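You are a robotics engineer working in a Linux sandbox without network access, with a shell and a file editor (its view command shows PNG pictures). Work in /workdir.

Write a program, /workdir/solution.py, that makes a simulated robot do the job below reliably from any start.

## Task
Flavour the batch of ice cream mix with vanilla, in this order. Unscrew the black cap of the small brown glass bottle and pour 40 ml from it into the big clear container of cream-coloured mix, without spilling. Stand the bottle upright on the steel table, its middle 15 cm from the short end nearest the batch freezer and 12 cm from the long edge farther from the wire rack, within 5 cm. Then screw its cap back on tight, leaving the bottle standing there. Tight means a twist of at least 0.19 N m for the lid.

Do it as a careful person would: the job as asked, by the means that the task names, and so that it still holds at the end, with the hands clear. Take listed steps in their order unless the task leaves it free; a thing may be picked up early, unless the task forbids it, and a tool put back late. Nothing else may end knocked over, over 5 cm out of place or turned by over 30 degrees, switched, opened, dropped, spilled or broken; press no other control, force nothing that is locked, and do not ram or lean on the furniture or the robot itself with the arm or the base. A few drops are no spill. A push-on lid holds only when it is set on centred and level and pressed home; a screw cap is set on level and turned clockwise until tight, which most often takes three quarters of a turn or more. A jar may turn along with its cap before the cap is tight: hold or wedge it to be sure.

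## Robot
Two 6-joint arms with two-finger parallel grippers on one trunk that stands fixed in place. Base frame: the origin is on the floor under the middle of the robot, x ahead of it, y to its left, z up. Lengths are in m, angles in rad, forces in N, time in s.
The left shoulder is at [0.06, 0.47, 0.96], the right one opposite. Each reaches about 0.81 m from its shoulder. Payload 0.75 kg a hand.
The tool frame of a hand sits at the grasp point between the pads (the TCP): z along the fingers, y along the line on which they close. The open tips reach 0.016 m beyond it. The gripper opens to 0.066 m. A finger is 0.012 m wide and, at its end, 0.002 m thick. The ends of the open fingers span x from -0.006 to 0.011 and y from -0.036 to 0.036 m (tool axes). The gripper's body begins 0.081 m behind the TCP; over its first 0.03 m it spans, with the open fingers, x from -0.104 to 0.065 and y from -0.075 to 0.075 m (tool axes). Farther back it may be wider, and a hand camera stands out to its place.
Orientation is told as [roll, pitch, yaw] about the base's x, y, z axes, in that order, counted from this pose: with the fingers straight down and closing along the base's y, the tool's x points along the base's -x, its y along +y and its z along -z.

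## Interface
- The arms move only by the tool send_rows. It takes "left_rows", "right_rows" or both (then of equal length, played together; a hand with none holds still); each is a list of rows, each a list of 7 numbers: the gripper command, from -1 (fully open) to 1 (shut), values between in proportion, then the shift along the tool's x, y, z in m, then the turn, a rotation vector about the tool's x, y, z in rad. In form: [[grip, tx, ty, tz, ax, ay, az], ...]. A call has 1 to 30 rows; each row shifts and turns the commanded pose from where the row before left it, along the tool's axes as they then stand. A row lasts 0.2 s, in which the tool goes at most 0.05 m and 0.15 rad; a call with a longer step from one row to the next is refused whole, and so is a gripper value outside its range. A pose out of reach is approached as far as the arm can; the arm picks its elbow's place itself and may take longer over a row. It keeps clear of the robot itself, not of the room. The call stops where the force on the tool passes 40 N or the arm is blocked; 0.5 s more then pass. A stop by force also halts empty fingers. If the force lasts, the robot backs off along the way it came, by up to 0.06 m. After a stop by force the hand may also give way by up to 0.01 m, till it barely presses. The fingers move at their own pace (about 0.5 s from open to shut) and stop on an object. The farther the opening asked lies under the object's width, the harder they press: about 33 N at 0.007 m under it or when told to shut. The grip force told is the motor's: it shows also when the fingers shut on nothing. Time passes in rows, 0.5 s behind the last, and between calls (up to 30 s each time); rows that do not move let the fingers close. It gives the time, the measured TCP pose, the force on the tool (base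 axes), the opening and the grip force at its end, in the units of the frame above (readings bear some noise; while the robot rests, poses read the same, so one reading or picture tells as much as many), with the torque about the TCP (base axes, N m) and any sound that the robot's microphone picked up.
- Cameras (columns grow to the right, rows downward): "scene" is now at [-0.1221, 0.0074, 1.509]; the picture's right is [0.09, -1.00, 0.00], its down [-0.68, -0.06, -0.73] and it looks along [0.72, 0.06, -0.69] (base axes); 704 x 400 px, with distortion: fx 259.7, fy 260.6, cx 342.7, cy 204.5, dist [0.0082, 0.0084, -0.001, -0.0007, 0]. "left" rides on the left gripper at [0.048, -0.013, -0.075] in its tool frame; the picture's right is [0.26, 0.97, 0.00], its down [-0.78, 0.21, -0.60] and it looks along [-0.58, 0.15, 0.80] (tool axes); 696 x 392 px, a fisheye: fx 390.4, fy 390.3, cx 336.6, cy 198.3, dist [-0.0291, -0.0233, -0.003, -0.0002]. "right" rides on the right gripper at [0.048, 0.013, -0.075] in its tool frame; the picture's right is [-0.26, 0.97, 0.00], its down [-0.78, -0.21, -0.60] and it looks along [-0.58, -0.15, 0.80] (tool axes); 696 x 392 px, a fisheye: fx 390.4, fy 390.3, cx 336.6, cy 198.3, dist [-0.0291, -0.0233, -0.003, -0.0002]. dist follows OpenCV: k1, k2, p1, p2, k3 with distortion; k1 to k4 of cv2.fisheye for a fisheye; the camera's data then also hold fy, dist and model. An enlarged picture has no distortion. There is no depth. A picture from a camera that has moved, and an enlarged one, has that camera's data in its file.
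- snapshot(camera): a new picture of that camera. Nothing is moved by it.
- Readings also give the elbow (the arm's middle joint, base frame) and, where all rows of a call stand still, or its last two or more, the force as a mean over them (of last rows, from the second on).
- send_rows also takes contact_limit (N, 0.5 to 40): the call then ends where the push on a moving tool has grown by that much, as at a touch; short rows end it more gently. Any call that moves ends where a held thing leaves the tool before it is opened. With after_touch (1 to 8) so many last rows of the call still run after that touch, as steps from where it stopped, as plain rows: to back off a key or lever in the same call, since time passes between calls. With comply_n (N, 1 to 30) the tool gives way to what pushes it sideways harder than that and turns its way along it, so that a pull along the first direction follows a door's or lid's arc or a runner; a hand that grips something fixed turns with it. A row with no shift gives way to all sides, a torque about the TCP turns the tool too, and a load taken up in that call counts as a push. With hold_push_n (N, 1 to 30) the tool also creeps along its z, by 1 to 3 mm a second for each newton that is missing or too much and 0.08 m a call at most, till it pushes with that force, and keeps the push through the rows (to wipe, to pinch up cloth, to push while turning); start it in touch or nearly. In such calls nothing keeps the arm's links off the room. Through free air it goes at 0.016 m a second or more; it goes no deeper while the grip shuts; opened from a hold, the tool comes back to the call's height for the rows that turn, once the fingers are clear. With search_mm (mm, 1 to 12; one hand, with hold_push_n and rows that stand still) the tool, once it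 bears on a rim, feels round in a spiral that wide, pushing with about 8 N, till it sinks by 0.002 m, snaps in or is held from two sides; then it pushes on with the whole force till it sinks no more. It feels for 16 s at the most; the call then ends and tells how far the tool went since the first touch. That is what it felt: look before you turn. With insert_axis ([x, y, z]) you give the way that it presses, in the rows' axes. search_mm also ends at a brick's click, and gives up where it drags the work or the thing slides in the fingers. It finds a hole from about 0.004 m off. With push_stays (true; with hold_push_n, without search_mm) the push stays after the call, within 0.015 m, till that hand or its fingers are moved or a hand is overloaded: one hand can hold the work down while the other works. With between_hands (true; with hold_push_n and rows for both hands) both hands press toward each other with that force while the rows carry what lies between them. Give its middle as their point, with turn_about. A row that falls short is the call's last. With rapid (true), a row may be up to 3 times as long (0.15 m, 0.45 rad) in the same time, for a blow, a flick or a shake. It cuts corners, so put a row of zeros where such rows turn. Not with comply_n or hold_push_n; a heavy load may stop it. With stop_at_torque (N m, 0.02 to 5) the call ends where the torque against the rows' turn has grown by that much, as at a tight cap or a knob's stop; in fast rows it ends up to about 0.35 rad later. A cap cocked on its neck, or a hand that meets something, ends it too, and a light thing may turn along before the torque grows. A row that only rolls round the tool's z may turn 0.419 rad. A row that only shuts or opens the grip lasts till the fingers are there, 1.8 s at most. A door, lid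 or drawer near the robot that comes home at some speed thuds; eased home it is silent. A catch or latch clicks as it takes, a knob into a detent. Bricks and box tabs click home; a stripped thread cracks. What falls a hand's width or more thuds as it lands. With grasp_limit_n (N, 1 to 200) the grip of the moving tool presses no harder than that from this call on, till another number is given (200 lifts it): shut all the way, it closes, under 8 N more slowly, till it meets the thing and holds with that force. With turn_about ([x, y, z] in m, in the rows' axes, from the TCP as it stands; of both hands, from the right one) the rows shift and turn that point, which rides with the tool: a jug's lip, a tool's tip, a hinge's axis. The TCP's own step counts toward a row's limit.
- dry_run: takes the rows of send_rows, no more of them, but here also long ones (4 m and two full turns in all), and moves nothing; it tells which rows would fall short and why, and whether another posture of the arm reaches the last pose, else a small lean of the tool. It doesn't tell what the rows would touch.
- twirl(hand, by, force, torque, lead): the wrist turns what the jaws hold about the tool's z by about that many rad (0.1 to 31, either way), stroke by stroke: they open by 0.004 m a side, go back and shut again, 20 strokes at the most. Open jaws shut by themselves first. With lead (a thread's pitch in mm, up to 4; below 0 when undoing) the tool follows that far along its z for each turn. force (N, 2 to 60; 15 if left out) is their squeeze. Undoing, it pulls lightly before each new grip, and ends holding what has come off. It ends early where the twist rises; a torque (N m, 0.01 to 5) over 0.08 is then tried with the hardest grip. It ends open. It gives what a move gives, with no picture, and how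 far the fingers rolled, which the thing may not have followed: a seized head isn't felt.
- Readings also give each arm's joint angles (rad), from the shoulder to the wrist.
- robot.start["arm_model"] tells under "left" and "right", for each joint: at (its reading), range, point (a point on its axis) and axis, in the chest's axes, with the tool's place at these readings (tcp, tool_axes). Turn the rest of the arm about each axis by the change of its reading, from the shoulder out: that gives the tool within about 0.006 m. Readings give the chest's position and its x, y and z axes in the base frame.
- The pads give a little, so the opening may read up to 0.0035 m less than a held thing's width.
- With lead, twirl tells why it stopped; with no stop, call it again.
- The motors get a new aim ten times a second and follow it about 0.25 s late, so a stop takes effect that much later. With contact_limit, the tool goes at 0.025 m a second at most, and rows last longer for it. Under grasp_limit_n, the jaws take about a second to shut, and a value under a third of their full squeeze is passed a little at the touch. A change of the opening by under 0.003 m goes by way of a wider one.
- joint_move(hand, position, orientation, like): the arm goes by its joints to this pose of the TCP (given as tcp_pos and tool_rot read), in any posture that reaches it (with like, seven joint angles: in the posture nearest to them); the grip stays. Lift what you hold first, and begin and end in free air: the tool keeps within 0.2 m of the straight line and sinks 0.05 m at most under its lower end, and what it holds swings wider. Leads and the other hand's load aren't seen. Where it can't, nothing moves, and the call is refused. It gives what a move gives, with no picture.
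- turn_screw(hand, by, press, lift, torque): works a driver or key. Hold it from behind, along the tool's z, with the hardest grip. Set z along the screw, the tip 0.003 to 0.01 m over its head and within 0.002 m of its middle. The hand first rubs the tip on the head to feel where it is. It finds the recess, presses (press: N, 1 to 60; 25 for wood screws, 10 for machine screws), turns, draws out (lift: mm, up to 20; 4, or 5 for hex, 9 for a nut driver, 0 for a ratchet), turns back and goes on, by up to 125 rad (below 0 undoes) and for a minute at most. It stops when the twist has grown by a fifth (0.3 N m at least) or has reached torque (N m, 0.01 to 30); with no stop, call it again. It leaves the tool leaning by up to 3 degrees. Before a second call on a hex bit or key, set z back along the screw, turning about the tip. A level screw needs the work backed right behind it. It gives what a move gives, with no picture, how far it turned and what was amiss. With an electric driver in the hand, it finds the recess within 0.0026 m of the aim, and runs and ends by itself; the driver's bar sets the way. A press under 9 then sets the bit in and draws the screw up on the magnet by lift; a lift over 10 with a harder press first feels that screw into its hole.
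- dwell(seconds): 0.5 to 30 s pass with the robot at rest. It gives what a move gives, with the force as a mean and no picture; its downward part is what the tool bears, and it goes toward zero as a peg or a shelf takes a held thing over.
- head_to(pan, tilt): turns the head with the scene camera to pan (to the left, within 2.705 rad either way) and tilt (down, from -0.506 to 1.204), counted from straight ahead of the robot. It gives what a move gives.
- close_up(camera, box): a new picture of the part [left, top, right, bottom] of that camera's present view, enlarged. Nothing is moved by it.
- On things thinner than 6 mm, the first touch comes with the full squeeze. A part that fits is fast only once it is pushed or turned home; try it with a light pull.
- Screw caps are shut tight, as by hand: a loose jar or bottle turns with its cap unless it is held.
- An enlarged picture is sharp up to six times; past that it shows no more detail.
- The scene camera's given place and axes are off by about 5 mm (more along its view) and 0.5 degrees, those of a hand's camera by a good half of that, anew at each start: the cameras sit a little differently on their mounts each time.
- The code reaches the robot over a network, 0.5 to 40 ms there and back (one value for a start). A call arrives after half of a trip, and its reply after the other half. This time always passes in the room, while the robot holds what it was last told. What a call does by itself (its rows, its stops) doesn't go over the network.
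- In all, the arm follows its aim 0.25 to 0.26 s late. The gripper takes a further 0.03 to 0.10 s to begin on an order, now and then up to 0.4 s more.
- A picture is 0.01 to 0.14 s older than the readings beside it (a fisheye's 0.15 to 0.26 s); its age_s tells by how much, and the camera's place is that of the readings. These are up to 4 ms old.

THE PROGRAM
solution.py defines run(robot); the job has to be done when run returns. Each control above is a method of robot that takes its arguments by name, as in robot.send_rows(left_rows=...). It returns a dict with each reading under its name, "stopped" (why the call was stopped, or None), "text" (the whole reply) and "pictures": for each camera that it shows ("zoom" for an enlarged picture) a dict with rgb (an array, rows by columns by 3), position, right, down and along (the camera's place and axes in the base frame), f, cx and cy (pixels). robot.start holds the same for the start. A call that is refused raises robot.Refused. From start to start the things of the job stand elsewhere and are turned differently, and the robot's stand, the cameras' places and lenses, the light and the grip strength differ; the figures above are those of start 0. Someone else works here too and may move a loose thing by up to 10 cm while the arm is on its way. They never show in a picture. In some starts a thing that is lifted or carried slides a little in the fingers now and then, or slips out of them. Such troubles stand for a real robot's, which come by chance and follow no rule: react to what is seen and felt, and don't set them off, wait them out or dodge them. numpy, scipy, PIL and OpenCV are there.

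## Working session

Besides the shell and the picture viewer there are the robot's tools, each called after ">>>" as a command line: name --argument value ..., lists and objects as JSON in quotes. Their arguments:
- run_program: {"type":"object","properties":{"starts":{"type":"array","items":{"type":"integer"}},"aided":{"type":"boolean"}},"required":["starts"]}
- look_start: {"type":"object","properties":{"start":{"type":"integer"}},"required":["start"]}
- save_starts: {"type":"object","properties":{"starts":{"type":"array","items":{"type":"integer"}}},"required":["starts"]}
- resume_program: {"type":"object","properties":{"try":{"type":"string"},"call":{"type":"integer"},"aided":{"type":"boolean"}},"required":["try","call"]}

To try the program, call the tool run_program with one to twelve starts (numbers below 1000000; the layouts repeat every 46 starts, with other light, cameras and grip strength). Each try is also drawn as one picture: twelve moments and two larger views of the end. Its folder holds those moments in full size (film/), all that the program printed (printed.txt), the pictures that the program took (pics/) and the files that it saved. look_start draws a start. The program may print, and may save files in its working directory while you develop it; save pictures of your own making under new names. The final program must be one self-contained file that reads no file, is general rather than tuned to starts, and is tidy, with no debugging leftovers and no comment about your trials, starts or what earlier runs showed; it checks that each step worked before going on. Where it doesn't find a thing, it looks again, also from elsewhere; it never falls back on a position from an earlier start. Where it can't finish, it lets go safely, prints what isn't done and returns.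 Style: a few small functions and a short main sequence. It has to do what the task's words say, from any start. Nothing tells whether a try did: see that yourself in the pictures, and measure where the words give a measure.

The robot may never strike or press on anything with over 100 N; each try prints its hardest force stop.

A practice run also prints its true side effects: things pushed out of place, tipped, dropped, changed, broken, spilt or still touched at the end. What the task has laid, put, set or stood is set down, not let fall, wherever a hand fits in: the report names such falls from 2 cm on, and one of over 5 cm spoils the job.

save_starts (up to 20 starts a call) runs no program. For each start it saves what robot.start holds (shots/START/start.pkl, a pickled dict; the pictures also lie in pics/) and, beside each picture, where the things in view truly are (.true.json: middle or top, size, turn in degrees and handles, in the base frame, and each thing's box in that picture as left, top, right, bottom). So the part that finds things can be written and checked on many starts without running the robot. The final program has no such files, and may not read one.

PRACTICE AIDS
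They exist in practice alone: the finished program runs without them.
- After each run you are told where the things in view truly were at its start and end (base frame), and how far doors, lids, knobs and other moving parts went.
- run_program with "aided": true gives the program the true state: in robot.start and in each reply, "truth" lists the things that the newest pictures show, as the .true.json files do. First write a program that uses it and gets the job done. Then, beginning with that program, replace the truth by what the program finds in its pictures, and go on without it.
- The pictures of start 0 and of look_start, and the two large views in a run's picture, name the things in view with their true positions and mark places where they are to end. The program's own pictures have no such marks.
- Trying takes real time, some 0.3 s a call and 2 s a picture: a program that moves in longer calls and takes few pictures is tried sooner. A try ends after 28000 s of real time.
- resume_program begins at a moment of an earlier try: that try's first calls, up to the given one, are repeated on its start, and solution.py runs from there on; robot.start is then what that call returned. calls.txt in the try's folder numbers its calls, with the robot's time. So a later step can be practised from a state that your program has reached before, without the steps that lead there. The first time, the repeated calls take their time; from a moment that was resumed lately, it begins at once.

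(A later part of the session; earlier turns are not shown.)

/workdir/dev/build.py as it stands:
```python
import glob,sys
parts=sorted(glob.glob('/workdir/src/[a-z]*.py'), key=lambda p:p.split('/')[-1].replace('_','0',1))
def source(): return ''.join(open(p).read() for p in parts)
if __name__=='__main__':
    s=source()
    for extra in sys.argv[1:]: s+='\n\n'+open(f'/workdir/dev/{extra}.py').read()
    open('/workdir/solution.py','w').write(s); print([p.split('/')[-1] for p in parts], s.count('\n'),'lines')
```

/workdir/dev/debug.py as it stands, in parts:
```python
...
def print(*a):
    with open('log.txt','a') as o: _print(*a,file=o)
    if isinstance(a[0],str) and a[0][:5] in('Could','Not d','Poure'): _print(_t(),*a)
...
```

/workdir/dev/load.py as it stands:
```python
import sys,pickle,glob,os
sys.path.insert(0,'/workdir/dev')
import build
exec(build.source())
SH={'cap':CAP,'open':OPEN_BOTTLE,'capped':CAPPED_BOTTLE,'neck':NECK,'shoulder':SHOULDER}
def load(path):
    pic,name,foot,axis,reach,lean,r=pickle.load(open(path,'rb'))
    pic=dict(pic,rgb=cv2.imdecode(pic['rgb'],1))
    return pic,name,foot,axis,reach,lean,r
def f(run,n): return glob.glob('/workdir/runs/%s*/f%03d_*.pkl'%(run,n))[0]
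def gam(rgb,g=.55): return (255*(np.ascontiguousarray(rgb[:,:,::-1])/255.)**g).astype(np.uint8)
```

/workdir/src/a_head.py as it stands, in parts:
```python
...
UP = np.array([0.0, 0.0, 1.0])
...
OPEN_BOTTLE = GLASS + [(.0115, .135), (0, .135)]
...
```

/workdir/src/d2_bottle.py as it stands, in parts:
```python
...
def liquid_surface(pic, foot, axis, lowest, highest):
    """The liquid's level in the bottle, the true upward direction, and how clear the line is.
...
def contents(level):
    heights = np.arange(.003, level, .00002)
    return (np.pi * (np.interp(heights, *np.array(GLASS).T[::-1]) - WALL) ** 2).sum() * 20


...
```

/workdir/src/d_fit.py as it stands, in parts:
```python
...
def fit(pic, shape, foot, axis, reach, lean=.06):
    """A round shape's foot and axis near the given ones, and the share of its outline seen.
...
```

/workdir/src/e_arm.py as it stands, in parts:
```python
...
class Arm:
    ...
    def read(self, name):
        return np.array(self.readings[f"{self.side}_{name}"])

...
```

View /tmp/m.png

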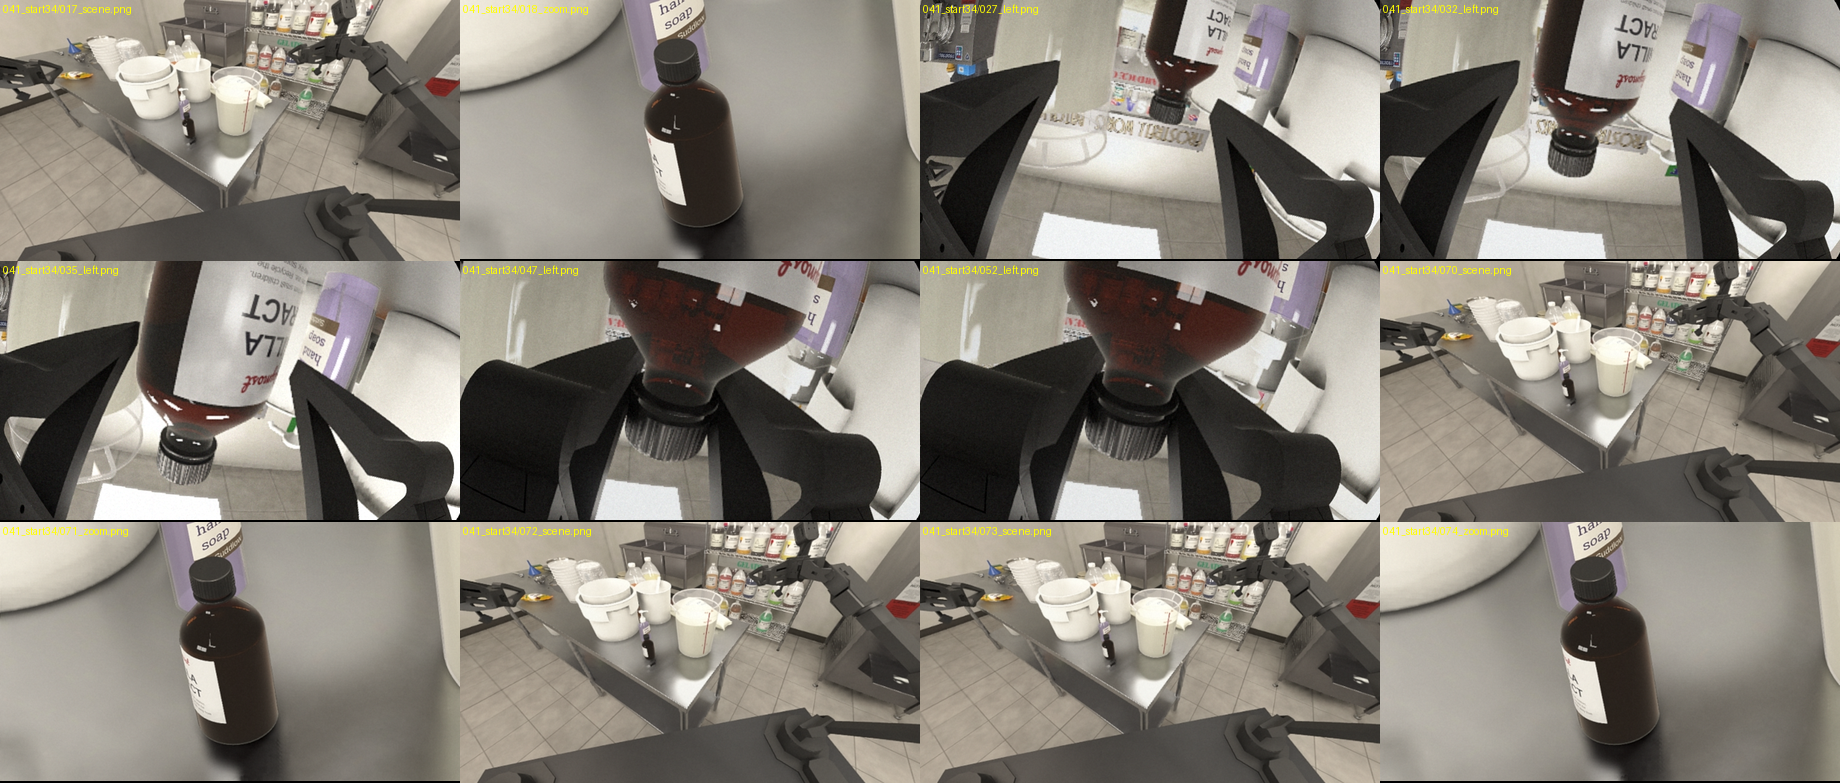

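```bash
cd /workdir; cat > /tmp/verify.py <<'E'
exec(open('/workdir/dev/load.py').read())
import json
END={34:(.411,-.088,.424,-.071),35:(.348,-.148,.35,-.15),36:(.346,.058,.35,.05),37:(.337,-.205,.35,-.2),38:(.345,-.222,.35,-.25),39:(.317,-.133,.35,-.15),40:(.406,-.088,.424,-.071),41:(.382,.026,.4,0),42:(.337,-.212,.35,-.2),43:(.382,-.201,.4,-.2),44:(.347,-.15,.35,-.15),45:(.374,-.198,.4,-.2)}
def get(p):
    d=json.load(open(p[:-4]+'.json')); d={k:np.array(v) if k in('position','right','down','along') else v for k,v in d.items()}
    d['rgb']=cv2.imread(p)[:,:,::-1].copy(); return d
for s in list(END)[int(sys.argv[1])::2]:
    x,y,gx,gy=END[s]; side='right' if gy>=0 else 'left'
    P=sorted(glob.glob(f'/workdir/runs/041_start{s}/pics/*_{side}.png'),key=lambda p:int(p.split('/')[-1].split('_')[0]))[-3:]
    foot,up,out=np.array([x,y,.89]),UP,[]
    for p,reach in zip(P,(.045,.012,.008)):
        pic=get(p); foot,up,q=fit(pic,OPEN_BOTTLE,foot,up,reach,.06)
        lv,_,c=liquid_surface(pic,foot,up,.05,.09); out.append('q%.2f %.1f mm (%.2f) %.0f ml'%(q,lv*1e3,c,contents(.0837)-contents(lv)))
    print(s,'off %.1f cm'%(100*np.hypot(x-gx,y-gy)),open(f'/workdir/runs/041_start{s}/printed.txt').read().split('Poured')[1][:6],'|',' | '.join(out[1:]),flush=True)
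E
python3 /tmp/verify.py 0 > /tmp/v0.txt 2>&1 & python3 /tmp/verify.py 1 > /tmp/v1.txt 2>&1; wait; sort -n /tmp/v0.txt /tmp/v1.txt
```

```text
34 off 2.1 cm  38 ml | q0.81 67.4 mm (0.27) 40 ml | q0.80 68.2 mm (0.35) 38 ml
35 off 0.3 cm  42 ml | q0.97 65.2 mm (0.19) 46 ml | q0.90 65.6 mm (0.34) 45 ml
36 off 0.9 cm  39 ml | q0.94 85.4 mm (0.12) -4 ml | q0.87 69.0 mm (0.28) 36 ml
37 off 1.4 cm  44 ml | q0.95 82.8 mm (0.04) 2 ml | q0.87 68.6 mm (0.03) 37 ml
38 off 2.8 cm  39 ml | q0.98 66.8 mm (0.13) 42 ml | q0.91 66.6 mm (0.29) 42 ml
39 off 3.7 cm  42 ml | q0.86 65.2 mm (0.21) 46 ml | q0.91 65.6 mm (0.33) 45 ml
40 off 2.5 cm  39 ml | q0.81 65.6 mm (0.07) 45 ml | q0.73 84.8 mm (0.14) -3 ml
41 off 3.2 cm  38 ml | q0.88 67.4 mm (0.27) 40 ml | q0.87 68.2 mm (0.42) 38 ml
42 off 1.8 cm  39 ml | q0.94 65.8 mm (0.29) 44 ml | q0.94 66.6 mm (0.38) 42 ml
43 off 1.8 cm  40 ml | q0.92 65.4 mm (0.30) 45 ml | q0.93 65.6 mm (0.50) 45 ml
44 off 0.3 cm  41 ml | q0.89 65.8 mm (0.08) 44 ml | q0.92 67.8 mm (0.10) 39 ml
45 off 2.6 cm  41 ml | q0.92 64.8 mm (0.13) 47 ml | q0.91 67.0 mm (0.19) 41 ml
```

```bash
cd /workdir && cmp solution.py /tmp/sol_040.py && echo "identical to the tested file" && python3 -m py_compile solution.py && echo compiles && wc -l solution.py && echo "--- file access / debug / trial words:" && grep -nE "open\(|pickle|imwrite|imread|np\.save|np\.load|truth|\.json|debug|TODO|start [0-9]" solution.py; echo "--- prints:"; grep -n "print(" solution.py; echo "--- tail:"; tail -60 solution.py
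```

```text
identical to the tested file
compiles
1358 solution.py
--- file access / debug / trial words:
--- prints:
1340:        print(f"Could not {name}: {trouble}.")
1356:            print("Not done:", ", ".join(name for name, _ in steps[number:]))
1358:    print(f"Poured {job.poured:.0f} ml; the bottle stands at its place, its cap tight.")
--- tail:

    def withstands(self, steps):
        """Turn on by small steps; tells the torque that the cap bears."""
        arm, torques = self.worker, [0]
        while len(torques) <= steps and min(torques[-2:]) < .45 and not twist(arm, .03):
            torques.append(arm.read("wrist_torque")[2])
        return max(min(torques[-2:]), np.median(torques[-5:]))

    def check(self):
        """Look that the capped bottle still stands at its place."""
        goal = self.table.point(*GOAL_ON_TABLE)
        self.carry_bottle(lambda: apart(self.bottle, goal) > .044, self.goal)

    def let_go(self):
        """Set down what is held, open both hands and take them away."""
        self.readings.update(self.robot.dwell(seconds=.5))
        for arm in sorted(self.arms, key=lambda a: (a.load is not None, a.pose()[1][2, 2])):
            arm.width = float(arm.read("grip_width"))
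            if arm.load and arm.width > .012:
                look_at_load(arm, .008)
                self.lay_cap() if arm.load.shape is CAP else self.stand_bottle(arm, self.bottle)
            arm.load = None
            if arm.width > .012:
                arm.set_grip(OPEN)
            withdraw(arm)
            arm.set_grip(OPEN)

    def recover(self):
        """Let go after trouble, and look whether the cap is on the bottle."""
        self.let_go()
        if self.bottle is not None and self.cap is None:
            self.bottle, zoom = self.locate(self.shape, self.bottle)
            self.shape = CAPPED_BOTTLE if wears_cap(zoom, self.bottle) else OPEN_BOTTLE


def attempt(name, step, robot):
    """Run a step; tells whether it worked."""
    try:
        step()
        return True
    except (Trouble, robot.Refused) as trouble:
        print(f"Could not {name}: {trouble}.")
        return False


def run(robot):
    job = Job(robot)
    steps = [("clear the view", job.let_go), ("find the things", job.survey),
             ("unscrew the cap", job.unscrew), ("pour the vanilla", job.pour),
             ("stand the bottle at its place", job.stand), ("screw the cap on", job.screw_on),
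             ("see the bottle at its place", job.check)]
    for number, (name, step) in enumerate(steps):
        for _ in range(6):
            if attempt(name, step, robot):
                break
            any(attempt("let go", job.recover, robot) for _ in range(3))
        else:
            print("Not done:", ", ".join(name for name, _ in steps[number:]))
            return
    print(f"Poured {job.poured:.0f} ml; the bottle stands at its place, its cap tight.")
```

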